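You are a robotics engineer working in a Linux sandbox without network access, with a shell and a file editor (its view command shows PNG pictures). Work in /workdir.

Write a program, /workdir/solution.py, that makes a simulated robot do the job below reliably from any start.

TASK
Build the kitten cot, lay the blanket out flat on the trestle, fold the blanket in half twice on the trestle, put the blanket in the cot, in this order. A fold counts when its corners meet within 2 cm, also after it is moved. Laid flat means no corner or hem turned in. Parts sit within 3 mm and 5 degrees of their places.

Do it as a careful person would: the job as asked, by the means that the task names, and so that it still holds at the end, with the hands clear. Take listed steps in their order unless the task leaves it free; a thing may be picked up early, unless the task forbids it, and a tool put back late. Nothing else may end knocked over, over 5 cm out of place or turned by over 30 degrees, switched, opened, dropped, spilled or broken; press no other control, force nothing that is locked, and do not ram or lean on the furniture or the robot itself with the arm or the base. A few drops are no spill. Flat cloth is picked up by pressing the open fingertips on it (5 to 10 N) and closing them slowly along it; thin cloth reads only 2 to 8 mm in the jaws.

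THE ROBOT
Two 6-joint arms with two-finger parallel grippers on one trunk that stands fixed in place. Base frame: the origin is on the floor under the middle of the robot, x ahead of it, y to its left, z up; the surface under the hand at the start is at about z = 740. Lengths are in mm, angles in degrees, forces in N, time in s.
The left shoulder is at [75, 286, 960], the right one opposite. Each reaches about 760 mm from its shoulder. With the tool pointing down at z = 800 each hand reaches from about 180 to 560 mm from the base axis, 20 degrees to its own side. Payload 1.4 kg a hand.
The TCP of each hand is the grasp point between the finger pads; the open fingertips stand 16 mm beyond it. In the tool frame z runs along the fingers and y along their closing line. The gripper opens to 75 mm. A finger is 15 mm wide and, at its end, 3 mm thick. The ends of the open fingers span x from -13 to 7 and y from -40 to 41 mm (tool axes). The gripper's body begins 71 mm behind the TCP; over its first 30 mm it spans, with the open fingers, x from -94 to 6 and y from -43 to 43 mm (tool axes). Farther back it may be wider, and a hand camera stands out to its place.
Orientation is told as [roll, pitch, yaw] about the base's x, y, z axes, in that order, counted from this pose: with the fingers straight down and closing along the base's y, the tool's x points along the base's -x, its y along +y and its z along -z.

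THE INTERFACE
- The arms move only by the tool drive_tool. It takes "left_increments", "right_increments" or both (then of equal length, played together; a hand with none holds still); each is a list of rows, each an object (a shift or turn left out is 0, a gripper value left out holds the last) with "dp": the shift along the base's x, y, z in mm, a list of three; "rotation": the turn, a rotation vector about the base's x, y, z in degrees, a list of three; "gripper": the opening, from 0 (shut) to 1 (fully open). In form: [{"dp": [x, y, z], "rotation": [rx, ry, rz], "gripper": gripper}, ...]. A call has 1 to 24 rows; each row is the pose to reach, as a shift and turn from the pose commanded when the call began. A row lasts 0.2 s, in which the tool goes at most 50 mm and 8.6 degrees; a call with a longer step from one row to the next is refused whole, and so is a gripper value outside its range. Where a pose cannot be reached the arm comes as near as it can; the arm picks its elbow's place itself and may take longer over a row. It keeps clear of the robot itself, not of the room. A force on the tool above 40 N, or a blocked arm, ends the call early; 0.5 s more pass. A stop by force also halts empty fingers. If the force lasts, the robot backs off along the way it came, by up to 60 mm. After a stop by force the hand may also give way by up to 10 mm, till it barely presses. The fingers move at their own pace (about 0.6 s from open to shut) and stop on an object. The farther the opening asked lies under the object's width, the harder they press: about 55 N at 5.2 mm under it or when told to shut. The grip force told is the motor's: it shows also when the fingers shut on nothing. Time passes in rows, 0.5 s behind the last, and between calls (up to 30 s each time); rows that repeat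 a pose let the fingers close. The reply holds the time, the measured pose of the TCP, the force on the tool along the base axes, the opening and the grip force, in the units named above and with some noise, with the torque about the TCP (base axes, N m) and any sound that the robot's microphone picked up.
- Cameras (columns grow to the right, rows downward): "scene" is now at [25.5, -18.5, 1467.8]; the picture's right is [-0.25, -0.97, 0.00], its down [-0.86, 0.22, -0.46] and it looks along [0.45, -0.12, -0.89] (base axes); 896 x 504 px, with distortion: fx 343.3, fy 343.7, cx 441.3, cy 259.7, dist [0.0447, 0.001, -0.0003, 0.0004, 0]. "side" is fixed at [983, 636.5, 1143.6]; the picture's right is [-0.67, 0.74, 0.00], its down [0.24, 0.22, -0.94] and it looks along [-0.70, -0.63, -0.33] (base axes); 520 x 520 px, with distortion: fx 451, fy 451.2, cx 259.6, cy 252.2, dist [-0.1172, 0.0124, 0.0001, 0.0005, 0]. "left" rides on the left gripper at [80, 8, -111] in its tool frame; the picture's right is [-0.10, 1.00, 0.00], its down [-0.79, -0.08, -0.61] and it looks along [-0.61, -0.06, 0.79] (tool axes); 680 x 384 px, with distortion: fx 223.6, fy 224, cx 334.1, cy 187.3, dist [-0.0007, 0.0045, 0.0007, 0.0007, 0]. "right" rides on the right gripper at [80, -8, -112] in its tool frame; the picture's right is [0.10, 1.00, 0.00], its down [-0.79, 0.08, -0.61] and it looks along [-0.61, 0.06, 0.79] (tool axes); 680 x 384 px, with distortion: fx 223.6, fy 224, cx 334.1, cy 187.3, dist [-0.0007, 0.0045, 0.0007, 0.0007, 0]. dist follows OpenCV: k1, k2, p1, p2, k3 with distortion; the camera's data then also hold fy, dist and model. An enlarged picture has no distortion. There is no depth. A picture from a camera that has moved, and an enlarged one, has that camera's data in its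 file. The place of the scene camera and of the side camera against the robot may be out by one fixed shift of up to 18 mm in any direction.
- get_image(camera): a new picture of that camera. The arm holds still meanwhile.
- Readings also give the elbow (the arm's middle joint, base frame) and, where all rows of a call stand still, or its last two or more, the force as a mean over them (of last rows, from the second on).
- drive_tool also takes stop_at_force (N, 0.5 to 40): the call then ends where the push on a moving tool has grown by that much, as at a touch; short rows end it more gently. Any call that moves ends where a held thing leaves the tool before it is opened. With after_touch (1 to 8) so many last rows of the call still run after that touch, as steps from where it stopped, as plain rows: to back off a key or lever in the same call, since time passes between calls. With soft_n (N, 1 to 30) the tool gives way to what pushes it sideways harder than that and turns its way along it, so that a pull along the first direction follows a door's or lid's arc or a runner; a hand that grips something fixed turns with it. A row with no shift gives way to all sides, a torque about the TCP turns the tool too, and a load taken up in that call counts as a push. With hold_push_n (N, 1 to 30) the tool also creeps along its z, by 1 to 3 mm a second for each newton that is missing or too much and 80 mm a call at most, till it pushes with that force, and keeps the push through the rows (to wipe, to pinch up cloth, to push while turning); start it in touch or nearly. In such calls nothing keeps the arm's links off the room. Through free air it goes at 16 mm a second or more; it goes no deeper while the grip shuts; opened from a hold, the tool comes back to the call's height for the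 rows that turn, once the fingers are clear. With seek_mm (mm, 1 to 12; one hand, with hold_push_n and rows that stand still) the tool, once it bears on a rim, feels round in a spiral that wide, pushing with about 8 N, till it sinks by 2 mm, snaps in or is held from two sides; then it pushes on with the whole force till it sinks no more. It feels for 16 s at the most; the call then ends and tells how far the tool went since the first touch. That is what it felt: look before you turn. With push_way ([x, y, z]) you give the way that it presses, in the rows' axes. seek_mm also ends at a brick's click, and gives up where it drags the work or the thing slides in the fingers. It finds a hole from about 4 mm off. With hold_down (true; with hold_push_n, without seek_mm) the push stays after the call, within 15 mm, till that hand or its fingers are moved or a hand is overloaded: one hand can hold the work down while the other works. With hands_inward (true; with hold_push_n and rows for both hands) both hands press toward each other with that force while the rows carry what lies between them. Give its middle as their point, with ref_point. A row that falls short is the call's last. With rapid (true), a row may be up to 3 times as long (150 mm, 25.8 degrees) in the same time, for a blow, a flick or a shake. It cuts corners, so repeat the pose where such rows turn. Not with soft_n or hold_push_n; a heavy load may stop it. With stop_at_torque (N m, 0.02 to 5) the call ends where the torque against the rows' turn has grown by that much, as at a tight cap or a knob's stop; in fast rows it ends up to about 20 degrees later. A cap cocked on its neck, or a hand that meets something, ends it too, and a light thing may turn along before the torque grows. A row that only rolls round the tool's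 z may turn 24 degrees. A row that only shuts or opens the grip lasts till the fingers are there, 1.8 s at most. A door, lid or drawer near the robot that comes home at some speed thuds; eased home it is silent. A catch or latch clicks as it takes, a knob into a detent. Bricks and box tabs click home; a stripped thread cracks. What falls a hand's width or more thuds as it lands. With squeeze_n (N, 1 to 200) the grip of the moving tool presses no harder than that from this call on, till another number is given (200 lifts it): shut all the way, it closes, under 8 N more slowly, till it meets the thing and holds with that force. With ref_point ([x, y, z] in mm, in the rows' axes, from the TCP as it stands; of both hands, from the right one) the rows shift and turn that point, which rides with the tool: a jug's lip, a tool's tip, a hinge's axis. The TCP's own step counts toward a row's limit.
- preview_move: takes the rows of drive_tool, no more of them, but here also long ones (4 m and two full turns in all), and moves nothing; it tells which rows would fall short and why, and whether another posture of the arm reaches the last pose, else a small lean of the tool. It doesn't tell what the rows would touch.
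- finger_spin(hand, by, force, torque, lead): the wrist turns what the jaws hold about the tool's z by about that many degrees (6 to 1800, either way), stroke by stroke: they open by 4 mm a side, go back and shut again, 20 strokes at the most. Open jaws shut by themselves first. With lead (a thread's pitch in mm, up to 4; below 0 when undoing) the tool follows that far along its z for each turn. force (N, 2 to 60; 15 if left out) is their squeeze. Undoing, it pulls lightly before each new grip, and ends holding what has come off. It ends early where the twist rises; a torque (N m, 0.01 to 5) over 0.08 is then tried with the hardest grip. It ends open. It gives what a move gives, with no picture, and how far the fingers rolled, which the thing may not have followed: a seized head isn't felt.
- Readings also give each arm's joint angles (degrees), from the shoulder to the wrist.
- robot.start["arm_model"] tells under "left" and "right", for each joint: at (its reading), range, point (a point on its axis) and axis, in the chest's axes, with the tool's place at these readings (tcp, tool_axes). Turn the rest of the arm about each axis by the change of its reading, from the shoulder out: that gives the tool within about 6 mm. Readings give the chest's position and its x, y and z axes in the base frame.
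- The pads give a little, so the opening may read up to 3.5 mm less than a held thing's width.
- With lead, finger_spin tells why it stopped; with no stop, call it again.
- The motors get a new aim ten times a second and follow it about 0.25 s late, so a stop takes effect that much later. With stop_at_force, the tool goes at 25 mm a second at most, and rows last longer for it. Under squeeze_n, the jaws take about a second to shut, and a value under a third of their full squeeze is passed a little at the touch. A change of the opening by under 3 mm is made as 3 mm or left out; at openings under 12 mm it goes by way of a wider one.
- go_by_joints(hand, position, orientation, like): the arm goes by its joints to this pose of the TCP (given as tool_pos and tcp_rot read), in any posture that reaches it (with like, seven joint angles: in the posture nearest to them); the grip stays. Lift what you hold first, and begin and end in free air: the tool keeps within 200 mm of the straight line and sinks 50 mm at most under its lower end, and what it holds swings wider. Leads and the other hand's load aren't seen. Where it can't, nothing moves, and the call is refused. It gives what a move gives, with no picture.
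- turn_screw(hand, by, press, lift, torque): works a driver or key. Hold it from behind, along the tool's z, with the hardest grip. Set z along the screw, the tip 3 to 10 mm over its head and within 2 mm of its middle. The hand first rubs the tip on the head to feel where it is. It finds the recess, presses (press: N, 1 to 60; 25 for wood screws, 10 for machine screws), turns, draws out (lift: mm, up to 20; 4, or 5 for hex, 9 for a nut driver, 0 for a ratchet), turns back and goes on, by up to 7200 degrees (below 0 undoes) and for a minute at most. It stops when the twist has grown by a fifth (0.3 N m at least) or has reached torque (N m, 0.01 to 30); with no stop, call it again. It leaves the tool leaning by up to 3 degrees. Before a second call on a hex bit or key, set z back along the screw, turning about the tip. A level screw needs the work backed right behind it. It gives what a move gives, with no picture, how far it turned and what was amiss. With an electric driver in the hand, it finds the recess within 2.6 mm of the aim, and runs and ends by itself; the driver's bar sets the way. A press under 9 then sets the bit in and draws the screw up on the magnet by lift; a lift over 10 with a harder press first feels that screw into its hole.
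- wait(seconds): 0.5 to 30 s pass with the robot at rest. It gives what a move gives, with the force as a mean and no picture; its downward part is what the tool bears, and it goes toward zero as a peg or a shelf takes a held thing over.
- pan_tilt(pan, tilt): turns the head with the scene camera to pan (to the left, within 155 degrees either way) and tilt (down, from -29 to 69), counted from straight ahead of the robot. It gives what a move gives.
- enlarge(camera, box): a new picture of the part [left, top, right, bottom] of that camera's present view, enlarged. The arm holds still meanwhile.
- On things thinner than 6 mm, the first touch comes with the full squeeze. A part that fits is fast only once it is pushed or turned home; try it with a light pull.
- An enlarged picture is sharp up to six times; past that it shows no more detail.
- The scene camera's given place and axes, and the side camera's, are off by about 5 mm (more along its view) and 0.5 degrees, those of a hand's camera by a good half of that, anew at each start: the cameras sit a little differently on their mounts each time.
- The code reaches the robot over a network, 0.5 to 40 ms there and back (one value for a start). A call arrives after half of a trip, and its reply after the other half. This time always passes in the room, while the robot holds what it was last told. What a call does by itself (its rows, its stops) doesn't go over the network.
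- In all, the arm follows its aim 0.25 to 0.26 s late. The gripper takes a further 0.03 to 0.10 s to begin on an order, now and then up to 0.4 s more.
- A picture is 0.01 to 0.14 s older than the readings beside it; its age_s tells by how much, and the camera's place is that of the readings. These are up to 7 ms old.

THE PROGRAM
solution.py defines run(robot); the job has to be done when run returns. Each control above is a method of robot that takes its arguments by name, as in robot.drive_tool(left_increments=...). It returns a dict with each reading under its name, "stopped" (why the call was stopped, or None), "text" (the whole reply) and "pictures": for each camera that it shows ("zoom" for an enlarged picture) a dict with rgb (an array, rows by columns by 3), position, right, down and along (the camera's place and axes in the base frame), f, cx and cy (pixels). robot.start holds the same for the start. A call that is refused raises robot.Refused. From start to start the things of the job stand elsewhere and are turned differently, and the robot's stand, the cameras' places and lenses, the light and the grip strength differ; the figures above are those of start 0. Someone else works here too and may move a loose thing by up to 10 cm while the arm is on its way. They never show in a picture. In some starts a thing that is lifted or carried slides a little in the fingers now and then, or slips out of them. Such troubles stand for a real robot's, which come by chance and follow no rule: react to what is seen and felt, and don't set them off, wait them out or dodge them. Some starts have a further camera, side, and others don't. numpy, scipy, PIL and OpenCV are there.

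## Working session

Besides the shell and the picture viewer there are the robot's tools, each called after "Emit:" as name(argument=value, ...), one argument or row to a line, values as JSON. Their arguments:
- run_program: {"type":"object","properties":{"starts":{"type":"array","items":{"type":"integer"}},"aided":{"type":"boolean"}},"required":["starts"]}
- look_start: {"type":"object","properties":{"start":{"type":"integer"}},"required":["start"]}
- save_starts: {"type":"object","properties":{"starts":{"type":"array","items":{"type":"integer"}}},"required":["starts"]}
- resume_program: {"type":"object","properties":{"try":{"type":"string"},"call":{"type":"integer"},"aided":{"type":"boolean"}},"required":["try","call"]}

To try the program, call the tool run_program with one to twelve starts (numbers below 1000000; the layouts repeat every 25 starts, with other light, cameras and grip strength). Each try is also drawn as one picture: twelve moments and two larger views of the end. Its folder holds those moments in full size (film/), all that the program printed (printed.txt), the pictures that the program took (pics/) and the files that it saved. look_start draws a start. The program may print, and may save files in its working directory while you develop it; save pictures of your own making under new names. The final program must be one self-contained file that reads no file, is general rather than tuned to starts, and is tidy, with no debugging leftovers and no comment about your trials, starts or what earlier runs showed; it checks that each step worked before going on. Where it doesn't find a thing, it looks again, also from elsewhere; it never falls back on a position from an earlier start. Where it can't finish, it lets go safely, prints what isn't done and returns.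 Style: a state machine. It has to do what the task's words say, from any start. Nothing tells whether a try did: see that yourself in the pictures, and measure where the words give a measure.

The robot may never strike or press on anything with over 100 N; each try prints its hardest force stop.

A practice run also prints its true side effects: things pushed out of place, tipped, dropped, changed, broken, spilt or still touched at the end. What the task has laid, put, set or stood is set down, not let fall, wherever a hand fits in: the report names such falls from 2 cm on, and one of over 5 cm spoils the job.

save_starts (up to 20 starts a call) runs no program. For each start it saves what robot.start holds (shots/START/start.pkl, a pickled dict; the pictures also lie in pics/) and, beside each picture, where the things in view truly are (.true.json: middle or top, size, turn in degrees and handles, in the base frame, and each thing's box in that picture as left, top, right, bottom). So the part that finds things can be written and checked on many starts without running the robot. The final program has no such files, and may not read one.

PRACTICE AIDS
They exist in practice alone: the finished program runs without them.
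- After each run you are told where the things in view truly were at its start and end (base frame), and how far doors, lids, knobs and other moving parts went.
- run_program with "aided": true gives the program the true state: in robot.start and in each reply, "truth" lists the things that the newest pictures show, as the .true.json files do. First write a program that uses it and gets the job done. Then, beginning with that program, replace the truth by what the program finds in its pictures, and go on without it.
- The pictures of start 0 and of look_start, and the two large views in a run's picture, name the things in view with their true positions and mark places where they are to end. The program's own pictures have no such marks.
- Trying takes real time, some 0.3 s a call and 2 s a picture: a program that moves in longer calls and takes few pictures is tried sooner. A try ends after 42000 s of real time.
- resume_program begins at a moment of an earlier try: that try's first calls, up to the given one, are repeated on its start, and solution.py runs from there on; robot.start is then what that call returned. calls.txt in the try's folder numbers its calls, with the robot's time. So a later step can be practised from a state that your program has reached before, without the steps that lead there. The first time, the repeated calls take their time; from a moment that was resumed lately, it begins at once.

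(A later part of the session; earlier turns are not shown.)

View /tmp/m0.png

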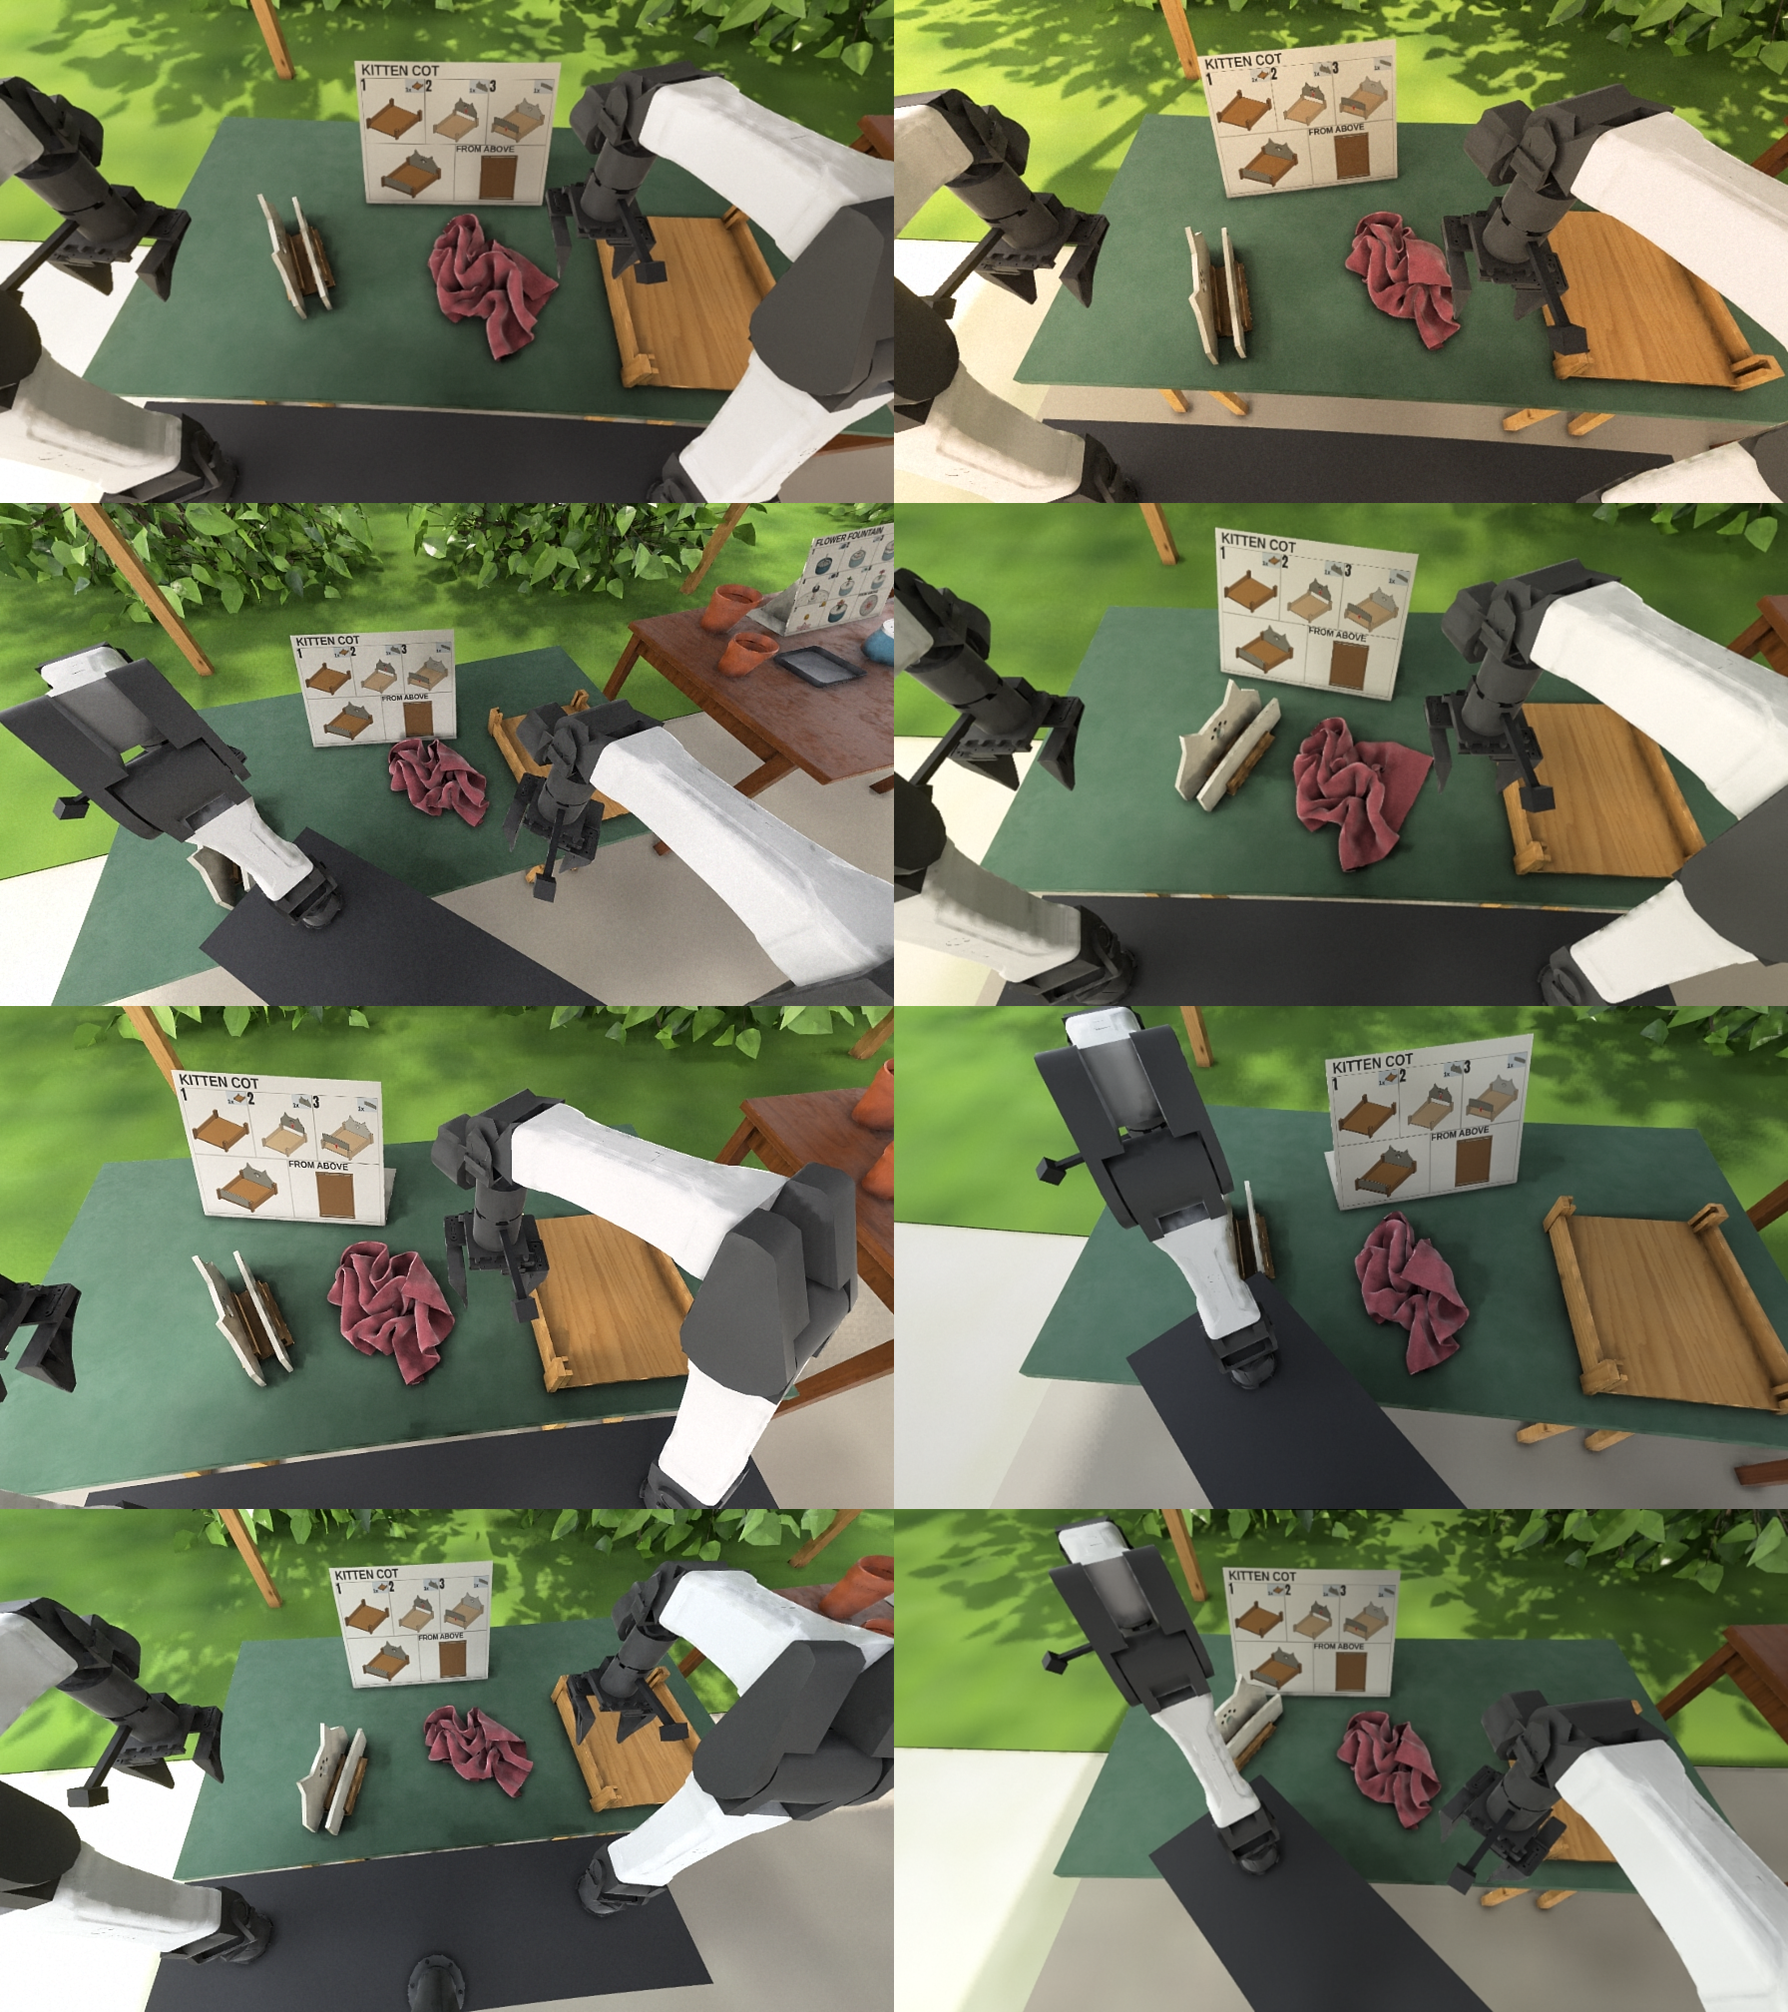

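View /tmp/m2.png

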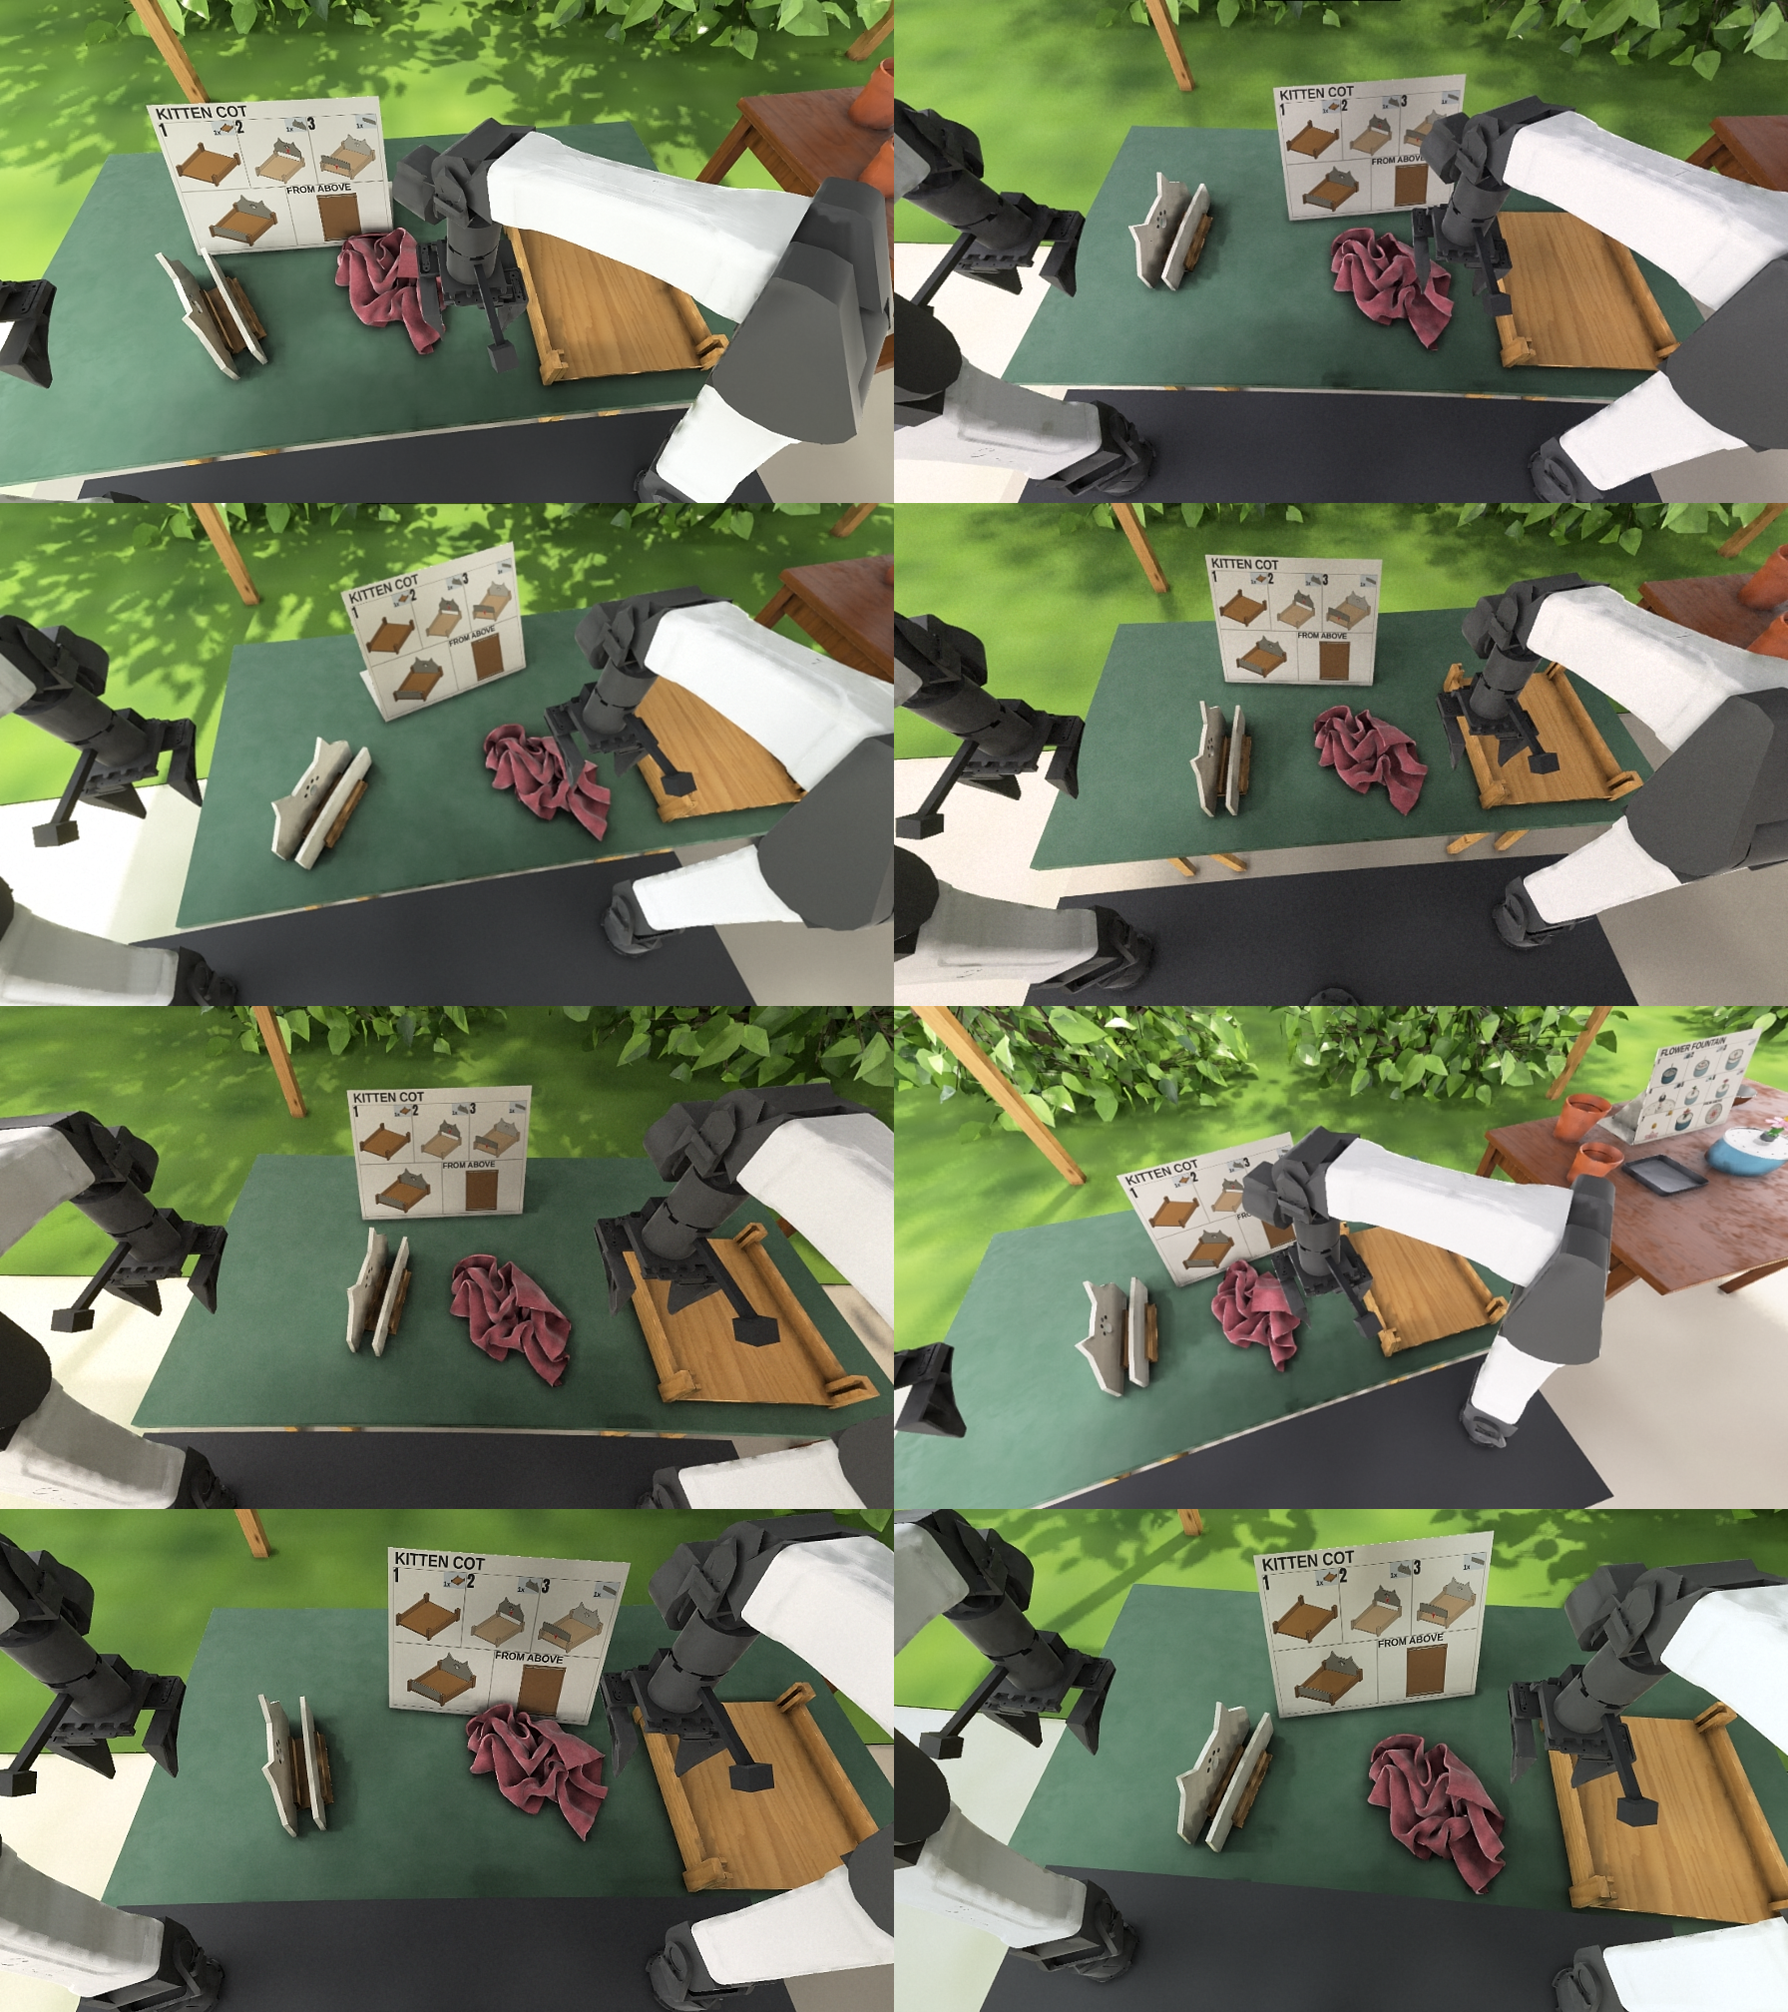

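```bash
cd /workdir; cat > solution.py <<'E'
import time, os, json, pickle
import numpy as np
def run(robot):
    print(os.getcwd(), os.listdir('.'), __file__)
    print(json.dumps(robot.start.get('truth')))
    for box in ([425,25,650,215],[640,175,850,300],[670,330,896,440],[640,180,700,230],[780,190,850,240],[675,345,745,405],[440,190,600,380]):
        t=time.time()
        r=robot.enlarge(camera='scene',box=box)
        print(time.time()-t, {k:v for k,v in r['pictures']['zoom'].items() if k!='rgb'}, r['pictures']['zoom']['rgb'].shape)
    print(r.keys(), r['text'])
    t=time.time()
    r=robot.drive_tool(left_increments=[{'dp':[0,0,10*i]} for i in range(1,6)])
    print(time.time()-t, r.keys(), r['text'], r['pictures'].keys())
    print(json.dumps(r.get('truth')))
    t=time.time()
    r=robot.preview_move(left_increments=[{'dp':[100*i,0,0]} for i in range(1,9)])
    print(time.time()-t, r)
    t=time.time()
    r=robot.wait(seconds=5)
    print(time.time()-t, r['text'])
    t=time.time()
    r=robot.get_image(camera='left')
    print(time.time()-t, r['text'])
    t=time.time()
    r=robot.pan_tilt(pan=0,tilt=60)
    print(time.time()-t, r['text'], r['pictures'].keys())
E
```

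```text
(no output)
```

Emit:
run_program(
  starts=[6],
  aided=true,
)

```text
start 6: the program ran to its end; ended at 9 s after 12 calls; force stops 0; side effects: none; picture: runs/003_start6/film.png
truly, at the start (base frame, mm): headboard middle [177.0, 576.0, 820.0], turned 63.0 degrees; footboard middle [221.0, 554.0, 781.0], turned 63.0 degrees; blanket middle [398.0, 297.0, 765.0], its own corners [[327.0, 335.0, 743.0], [440.0, 432.0, 743.0], [369.0, 291.0, 801.0], [271.0, 157.0, 743.0]], 22% lying open; trestle top [516.0, 375.0, 740.0], turned -45.0 degrees; cot top [711.0, -25.0, 768.0], turned -45.0 degrees; board rack middle [199.0, 565.0, 753.0], turned 63.0 degrees
truly, at the end (base frame, mm): headboard middle [177.0, 576.0, 820.0], turned 63.0 degrees; footboard middle [221.0, 554.0, 781.0], turned 63.0 degrees; blanket middle [398.0, 297.0, 765.0], its own corners [[327.0, 335.0, 743.0], [440.0, 432.0, 743.0], [369.0, 291.0, 801.0], [271.0, 157.0, 743.0]], 22% lying open; trestle top [516.0, 375.0, 740.0], turned -45.0 degrees; cot top [711.0, -25.0, 768.0], turned -45.0 degrees; board rack middle [199.0, 565.0, 753.0], turned 63.0 degrees
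ose from here)', 'truth': [{'name': 'headboard', 'centre': [177.0, 576.0, 820.0], 'size': [268.0, 9.0, 149.0], 'yaw': 63.0, 'tilt': 0, 'foot_top_z': [746.0, 895.0]}, {'name': 'footboard', 'centre': [221.0, 554.0, 781.0], 'size': [268.0, 9.0, 70.0], 'yaw': 63.0, 'tilt': 0, 'foot_top_z': [746.0, 816.0]}, {'name': 'blanket', 'centre': [398.0, 297.0, 765.0], 'corners': [[368.0, 136.0, 759.0], [495.0, 401.0, 756.0], [440.0, 432.0, 743.0], [271.0, 157.0, 743.0]], 'top_z': 808.0, 'own_corners': [[327.0, 335.0, 743.0], [440.0, 432.0, 743.0], [369.0, 291.0, 801.0], [271.0, 157.0, 743.0]], 'lies_open': 0.22}, {'name': 'trestle', 'top': [516.0, 375.0, 740.0], 'size': [1380.0, 740.0], 'yaw': -45.0}, {'name': 'cot', 'top': [711.0, -25.0, 768.0], 'size': [266.0, 328.0], 'yaw': -45.0}, {'name': 'board rack', 'centre': [199.0, 565.0, 753.0], 'size': [160.0, 94.0, 26.0], 'yaw': 63.0, 'tilt': 0, 'foot_top_z': [740.0, 766.0]}], 'pictures': {}}
3.8195102214813232 t: 7.4
left_tool_pos: [69.8, 570.0, 1022.3]
left_tcp_rot: [0.3, 0.3, 0.2]
left_contact_force: [0.0, -0.9, -1.1]
left_mean force: [0.24, -1.25, -1.01]
left_ft_torque: [0.02, 0.0, -0.01]
left_finger_gap: 75.0
left_grasp_force: 0.1
left_joint angles: [-78.6, 1.1, 0.0, 93.9, 84.8, 90.3, -78.4]
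left_elbow: [65.0, 324.9, 1223.9]
right_tool_pos: [306.0, -299.9, 978.0]
right_tcp_rot: [-0.2, 0.1, 0.5]
right_contact_force: [0.0, -0.4, -0.4]
right_mean force: [0.03, 0.06, 0.01]
right_ft_torque: [-0.01, -0.02, -0.03]
right_finger_gap: 75.0
right_grasp_force: 0.0
right_joint angles: [0.2, 4.0, 0.0, 100.9, 75.2, 90.2, -0.2]
right_elbow: [99.1, -300.0, 1223.0]
chest position: [-0.1, 0.2, 960.0]
chest axes: [[1.0, 0.0, 0.0], [0.0, 1.0, 0.0], [0.0, 0.0, 1.0]]
head pan, tilt: [49.5, 56.6]
0.8410499095916748 taken
1.2343132495880127 t: 9.1
left_tool_pos: [69.8, 570.0, 1022.3]
left_tcp_rot: [0.3, 0.3, 0.2]
left_contact_force: [0.1, -1.0, -1.0]
left_ft_torque: [0.0, 0.03, -0.03]
left_finger_gap: 75.0
left_grasp_force: 0.1
left_joint angles: [-78.6, 1.1, 0.0, 93.9, 84.8, 90.3, -78.4]
left_elbow: [65.0, 324.9, 1223.9]
right_tool_pos: [306.0, -299.9, 978.0]
right_tcp_rot: [-0.2, 0.1, 0.5]
right_contact_force: [-0.5, 0.4, 0.0]
right_ft_torque: [-0.01, 0.0, 0.02]
right_finger_gap: 75.0
right_grasp_force: 0.1
right_joint angles: [0.2, 4.0, 0.0, 100.9, 75.2, 90.2, -0.2]
right_elbow: [99.1, -300.0, 1223.0]
chest position: [-0.1, 0.2, 960.0]
chest axes: [[1.0, 0.0, 0.0], [0.0, 1.0, 0.0], [0.0, 0.0, 1.0]]
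head pan, tilt: [0.1, 60.0] dict_keys([])
```

```bash
cd /workdir; ls -R runs/003_start6; grep -v -E '^(left_|right_|chest|head)' runs/003_start6/printed.txt | cut -c1-900; cat runs/003_start6/calls.txt | cut -c1-200
```

```text
runs/003_start6:
calls.txt
film
film.png
pics
printed.txt
solution.py

runs/003_start6/film:
00_0s.png
01_0s.png
02_0s.png
03_7s.png
04_7s.png
05_7s.png
06_7s.png
07_7s.png
08_7s.png
09_9s.png
10_9s.png
11_9s.png

runs/003_start6/pics:
000_left.json
000_left.png
000_right.json
000_right.png
000_scene.json
000_scene.png
000_side.json
000_side.png
001_zoom.json
001_zoom.png
002_zoom.json
002_zoom.png
003_zoom.json
003_zoom.png
004_zoom.json
004_zoom.png
005_zoom.json
005_zoom.png
006_zoom.json
006_zoom.png
007_zoom.json
007_zoom.png
012_left.json
012_left.png
/workdir/runs/003_start6 ['.link', 'solution.py', 'printed.txt', 'pics'] solution.py
[{"name": "headboard", "centre": [177.0, 576.0, 820.0], "size": [268.0, 9.0, 149.0], "yaw": 63.0, "tilt": 0, "foot_top_z": [746.0, 895.0]}, {"name": "footboard", "centre": [221.0, 554.0, 781.0], "size": [268.0, 9.0, 70.0], "yaw": 63.0, "tilt": 0, "foot_top_z": [746.0, 816.0]}, {"name": "blanket", "centre": [398.0, 297.0, 765.0], "corners": [[368.0, 136.0, 759.0], [495.0, 401.0, 756.0], [440.0, 432.0, 743.0], [271.0, 157.0, 743.0]], "top_z": 808.0, "own_corners": [[327.0, 335.0, 743.0], [440.0, 432.0, 743.0], [369.0, 291.0, 801.0], [271.0, 157.0, 743.0]], "lies_open": 0.22}, {"name": "trestle", "top": [516.0, 375.0, 740.0], "size": [1380.0, 740.0], "yaw": -45.0}, {"name": "cot", "top": [711.0, -25.0, 768.0], "size": [266.0, 328.0], "yaw": -45.0}, {"name": "board rack", "centre": [199.0, 565.0, 753.0], "size": [160.0, 94.0, 26.0], "yaw": 63.0, "tilt": 0, "foot_top_z": [740.0, 766.0]}]
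0.7850239276885986 {'position': array([   7.4,   62.6, 1475.6]), 'right': array([ 0.7607, -0.6491,  0.    ]), 'down': array([-0.5421, -0.6353, -0.55  ]), 'along': array([ 0.357 ,  0.4184, -0.8352]), 'f': 1136.6, 'cx': 191.3, 'cy': 624.7, 'age_s': 0.04} (506, 896, 3)
0.6173100471496582 {'position': array([   7.4,   62.6, 1475.6]), 'right': array([ 0.7607, -0.6491,  0.    ]), 'down': array([-0.5421, -0.6353, -0.55  ]), 'along': array([ 0.357 ,  0.4184, -0.8352]), 'f': 1722.0, 'cx': -757.5, 'cy': 342.1, 'age_s': 0.024} (506, 896, 3)
0.5139081478118896 {'position': array([   7.4,   62.6, 1475.6]), 'right': array([ 0.7607, -0.6491,  0.    ]), 'down': array([-0.5421, -0.6353, -0.55  ]), 'along': array([ 0.357 ,  0.4184, -0.8352]), 'f': 1805.0, 'cx': -961.1, 'cy': -269.8, 'age_s': 0.031} (506, 896, 3)
0.535830020904541 {'position': array([   7.4,   62.6, 1475.6]), 'right': array([ 0.7607, -0.6491,  0.    ]), 'down': array([-0.5421, -0.6353, -0.55  ]), 'along': array([ 0.357 ,  0.4184, -0.8352]), 'f': 4293.7, 'cx': -1852.1, 'cy': 802.9, 'age_s': 0.037} (506, 896, 3)
0.5858323574066162 {'position': array([   7.4,   62.6, 1475.6]), 'right': array([ 0.7607, -0.6491,  0.    ]), 'down': array([-0.5421, -0.6353, -0.55  ]), 'along': array([ 0.357 ,  0.4184, -0.8352]), 'f': 4357.8, 'cx': -3289.1, 'cy': 700.1, 'age_s': 0.044} (506, 896, 3)
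0.5707471370697021 {'position': array([   7.4,   62.6, 1475.6]), 'right': array([ 0.7607, -0.6491,  0.    ]), 'down': array([-0.5421, -0.6353, -0.55  ]), 'along': array([ 0.357 ,  0.4184, -0.8352]), 'f': 3584.9, 'cx': -1791.8, 'cy': -709.2, 'age_s': 0.051} (506, 896, 3)
0.61232590675354 {'position': array([   7.4,   62.6, 1475.6]), 'right': array([ 0.7607, -0.6491,  0.    ]), 'down': array([-0.5421, -0.6353, -0.55  ]), 'along': array([ 0.357 ,  0.4184, -0.8352]), 'f': 1123.4, 'cx': 239.1, 'cy': 185.6, 'age_s': 0.034} (506, 896, 3)
dict_keys(['stopped', 'text', '2.67 times; it has an f, cx and cy of its own', 'truth', 'pictures']) 2.67 times; it has an f, cx and cy of its own
1.333510398864746 dict_keys(['stopped', 'text', 't', 'left_tool_pos', 'left_tcp_rot', 'left_contact_force', 'left_ft_torque', 'left_finger_gap', 'left_grasp_force', 'left_joint angles', 'left_elbow', 'right_tool_pos', 'right_tcp_rot', 'right_contact_force', 'right_ft_torque', 'right_finger_gap', 'right_grasp_force', 'right_joint angles', 'right_elbow', "left joints allow a turn about the tool's z of", 'chest position', 'chest axes', 'head pan, tilt', 'truth', 'pictures']) t: 1.9
left joints allow a turn about the tool's z of: [30.0, -210.0]
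[{"name": "headboard", "centre": [177.0, 576.0, 820.0], "size": [268.0, 9.0, 149.0], "yaw": 63.0, "tilt": 0, "foot_top_z": [746.0, 895.0]}, {"name": "footboard", "centre": [221.0, 554.0, 781.0], "size": [268.0, 9.0, 70.0], "yaw": 63.0, "tilt": 0, "foot_top_z": [746.0, 816.0]}, {"name": "blanket", "centre": [398.0, 297.0, 765.0], "corners": [[368.0, 136.0, 759.0], [495.0, 401.0, 756.0], [440.0, 432.0, 743.0], [271.0, 157.0, 743.0]], "top_z": 808.0, "own_corners": [[327.0, 335.0, 743.0], [440.0, 432.0, 743.0], [369.0, 291.0, 801.0], [271.0, 157.0, 743.0]], "lies_open": 0.22}, {"name": "trestle", "top": [516.0, 375.0, 740.0], "size": [1380.0, 740.0], "yaw": -45.0}, {"name": "cot", "top": [711.0, -25.0, 768.0], "size": [266.0, 328.0], "yaw": -45.0}, {"name": "board rack", "centre": [199.0, 565.0, 753.0], "size": [160.0, 94.0, 26.0], "yaw": 63.0, "tilt": 0, "foot_top_z": [740.0, 766.0]}]
0.13071274757385254 {'stopped': None, 'text': 'left hand would fall short: row 2, 3, 4, 5, 6, 7, 8 (row 2: joint 4 at its end (1 is at the shoulder); short by 26.0 mm and 0.0 degrees; no clear posture reaches the last pose from here)', 'left hand would fall short': 'row 2, 3, 4, 5, 6, 7, 8 (row 2: joint 4 at its end (1 is at the shoulder); short by 26.0 mm and 0.0 degrees; no clear posture reaches the last pose from here)', 'truth': [{'name': 'headboard', 'centre': [177.0, 576.0, 820.0], 'size': [268.0, 9.0, 149.0], 'yaw': 63.0, 'tilt': 0, 'foot_top_z': [746.0, 895.0]}, {'name': 'footboard', 'centre': [221.0, 554.0, 781.0], 'size': [268.0, 9.0, 70.0], 'yaw': 63.0, 'tilt': 0, 'foot_top_z': [746.0, 816.0]}, {'name': 'blanket', 'centre': [398.0, 297.0, 765.0], 'corners': [[368.0, 136.0, 759.0], [495.0, 401.0, 756.0], [440.0, 432.0, 743.0], [271.0, 157.0, 743.0]], 'top_z': 808.0, 'own_corner
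3.8195102214813232 t: 7.4
0.8410499095916748 taken
1.2343132495880127 t: 9.1
1 0.1 s enlarge
2 0.1 s enlarge
3 0.1 s enlarge
4 0.2 s enlarge
5 0.2 s enlarge
6 0.3 s enlarge
7 0.3 s enlarge
8 1.9 s drive_tool
9 1.9 s preview_move
10 7.4 s wait
11 7.5 s get_image
12 9.1 s pan_tilt
```

View /workdir/runs/003_start6/pics/001_zoom.png

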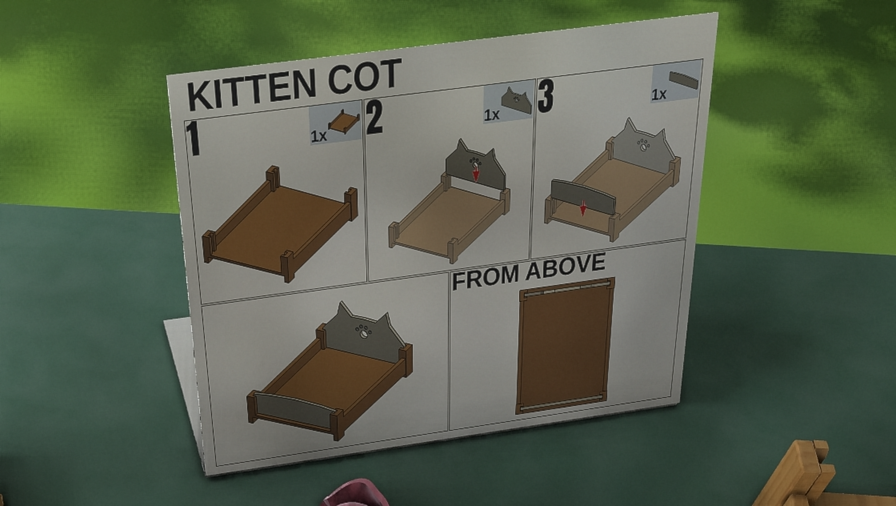

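```bash
cd /workdir; mkdir -p dev; cat > dev/mos.py <<'E'
import sys
from PIL import Image, ImageDraw
# usage: mos.py out cols width files...
out,cols,w=sys.argv[1],int(sys.argv[2]),int(sys.argv[3]); fs=sys.argv[4:]
ims=[Image.open(f).convert('RGB') for f in fs]
ims=[i.resize((w,int(i.height*w/i.width)),Image.LANCZOS) for i in ims]
h=max(i.height for i in ims); rows=(len(ims)+cols-1)//cols
m=Image.new('RGB',(w*cols,h*rows))
for k,i in enumerate(ims):
    ImageDraw.Draw(i).text((3,3),fs[k].split('/')[-1],fill=(255,255,0),stroke_width=1,stroke_fill=(0,0,0))
    m.paste(i,(w*(k%cols),h*(k//cols)))
m.save(out)
E
python3 dev/mos.py /tmp/m.png 2 896 runs/003_start6/pics/00[4567]_zoom.png
```

```text
(no output)
```

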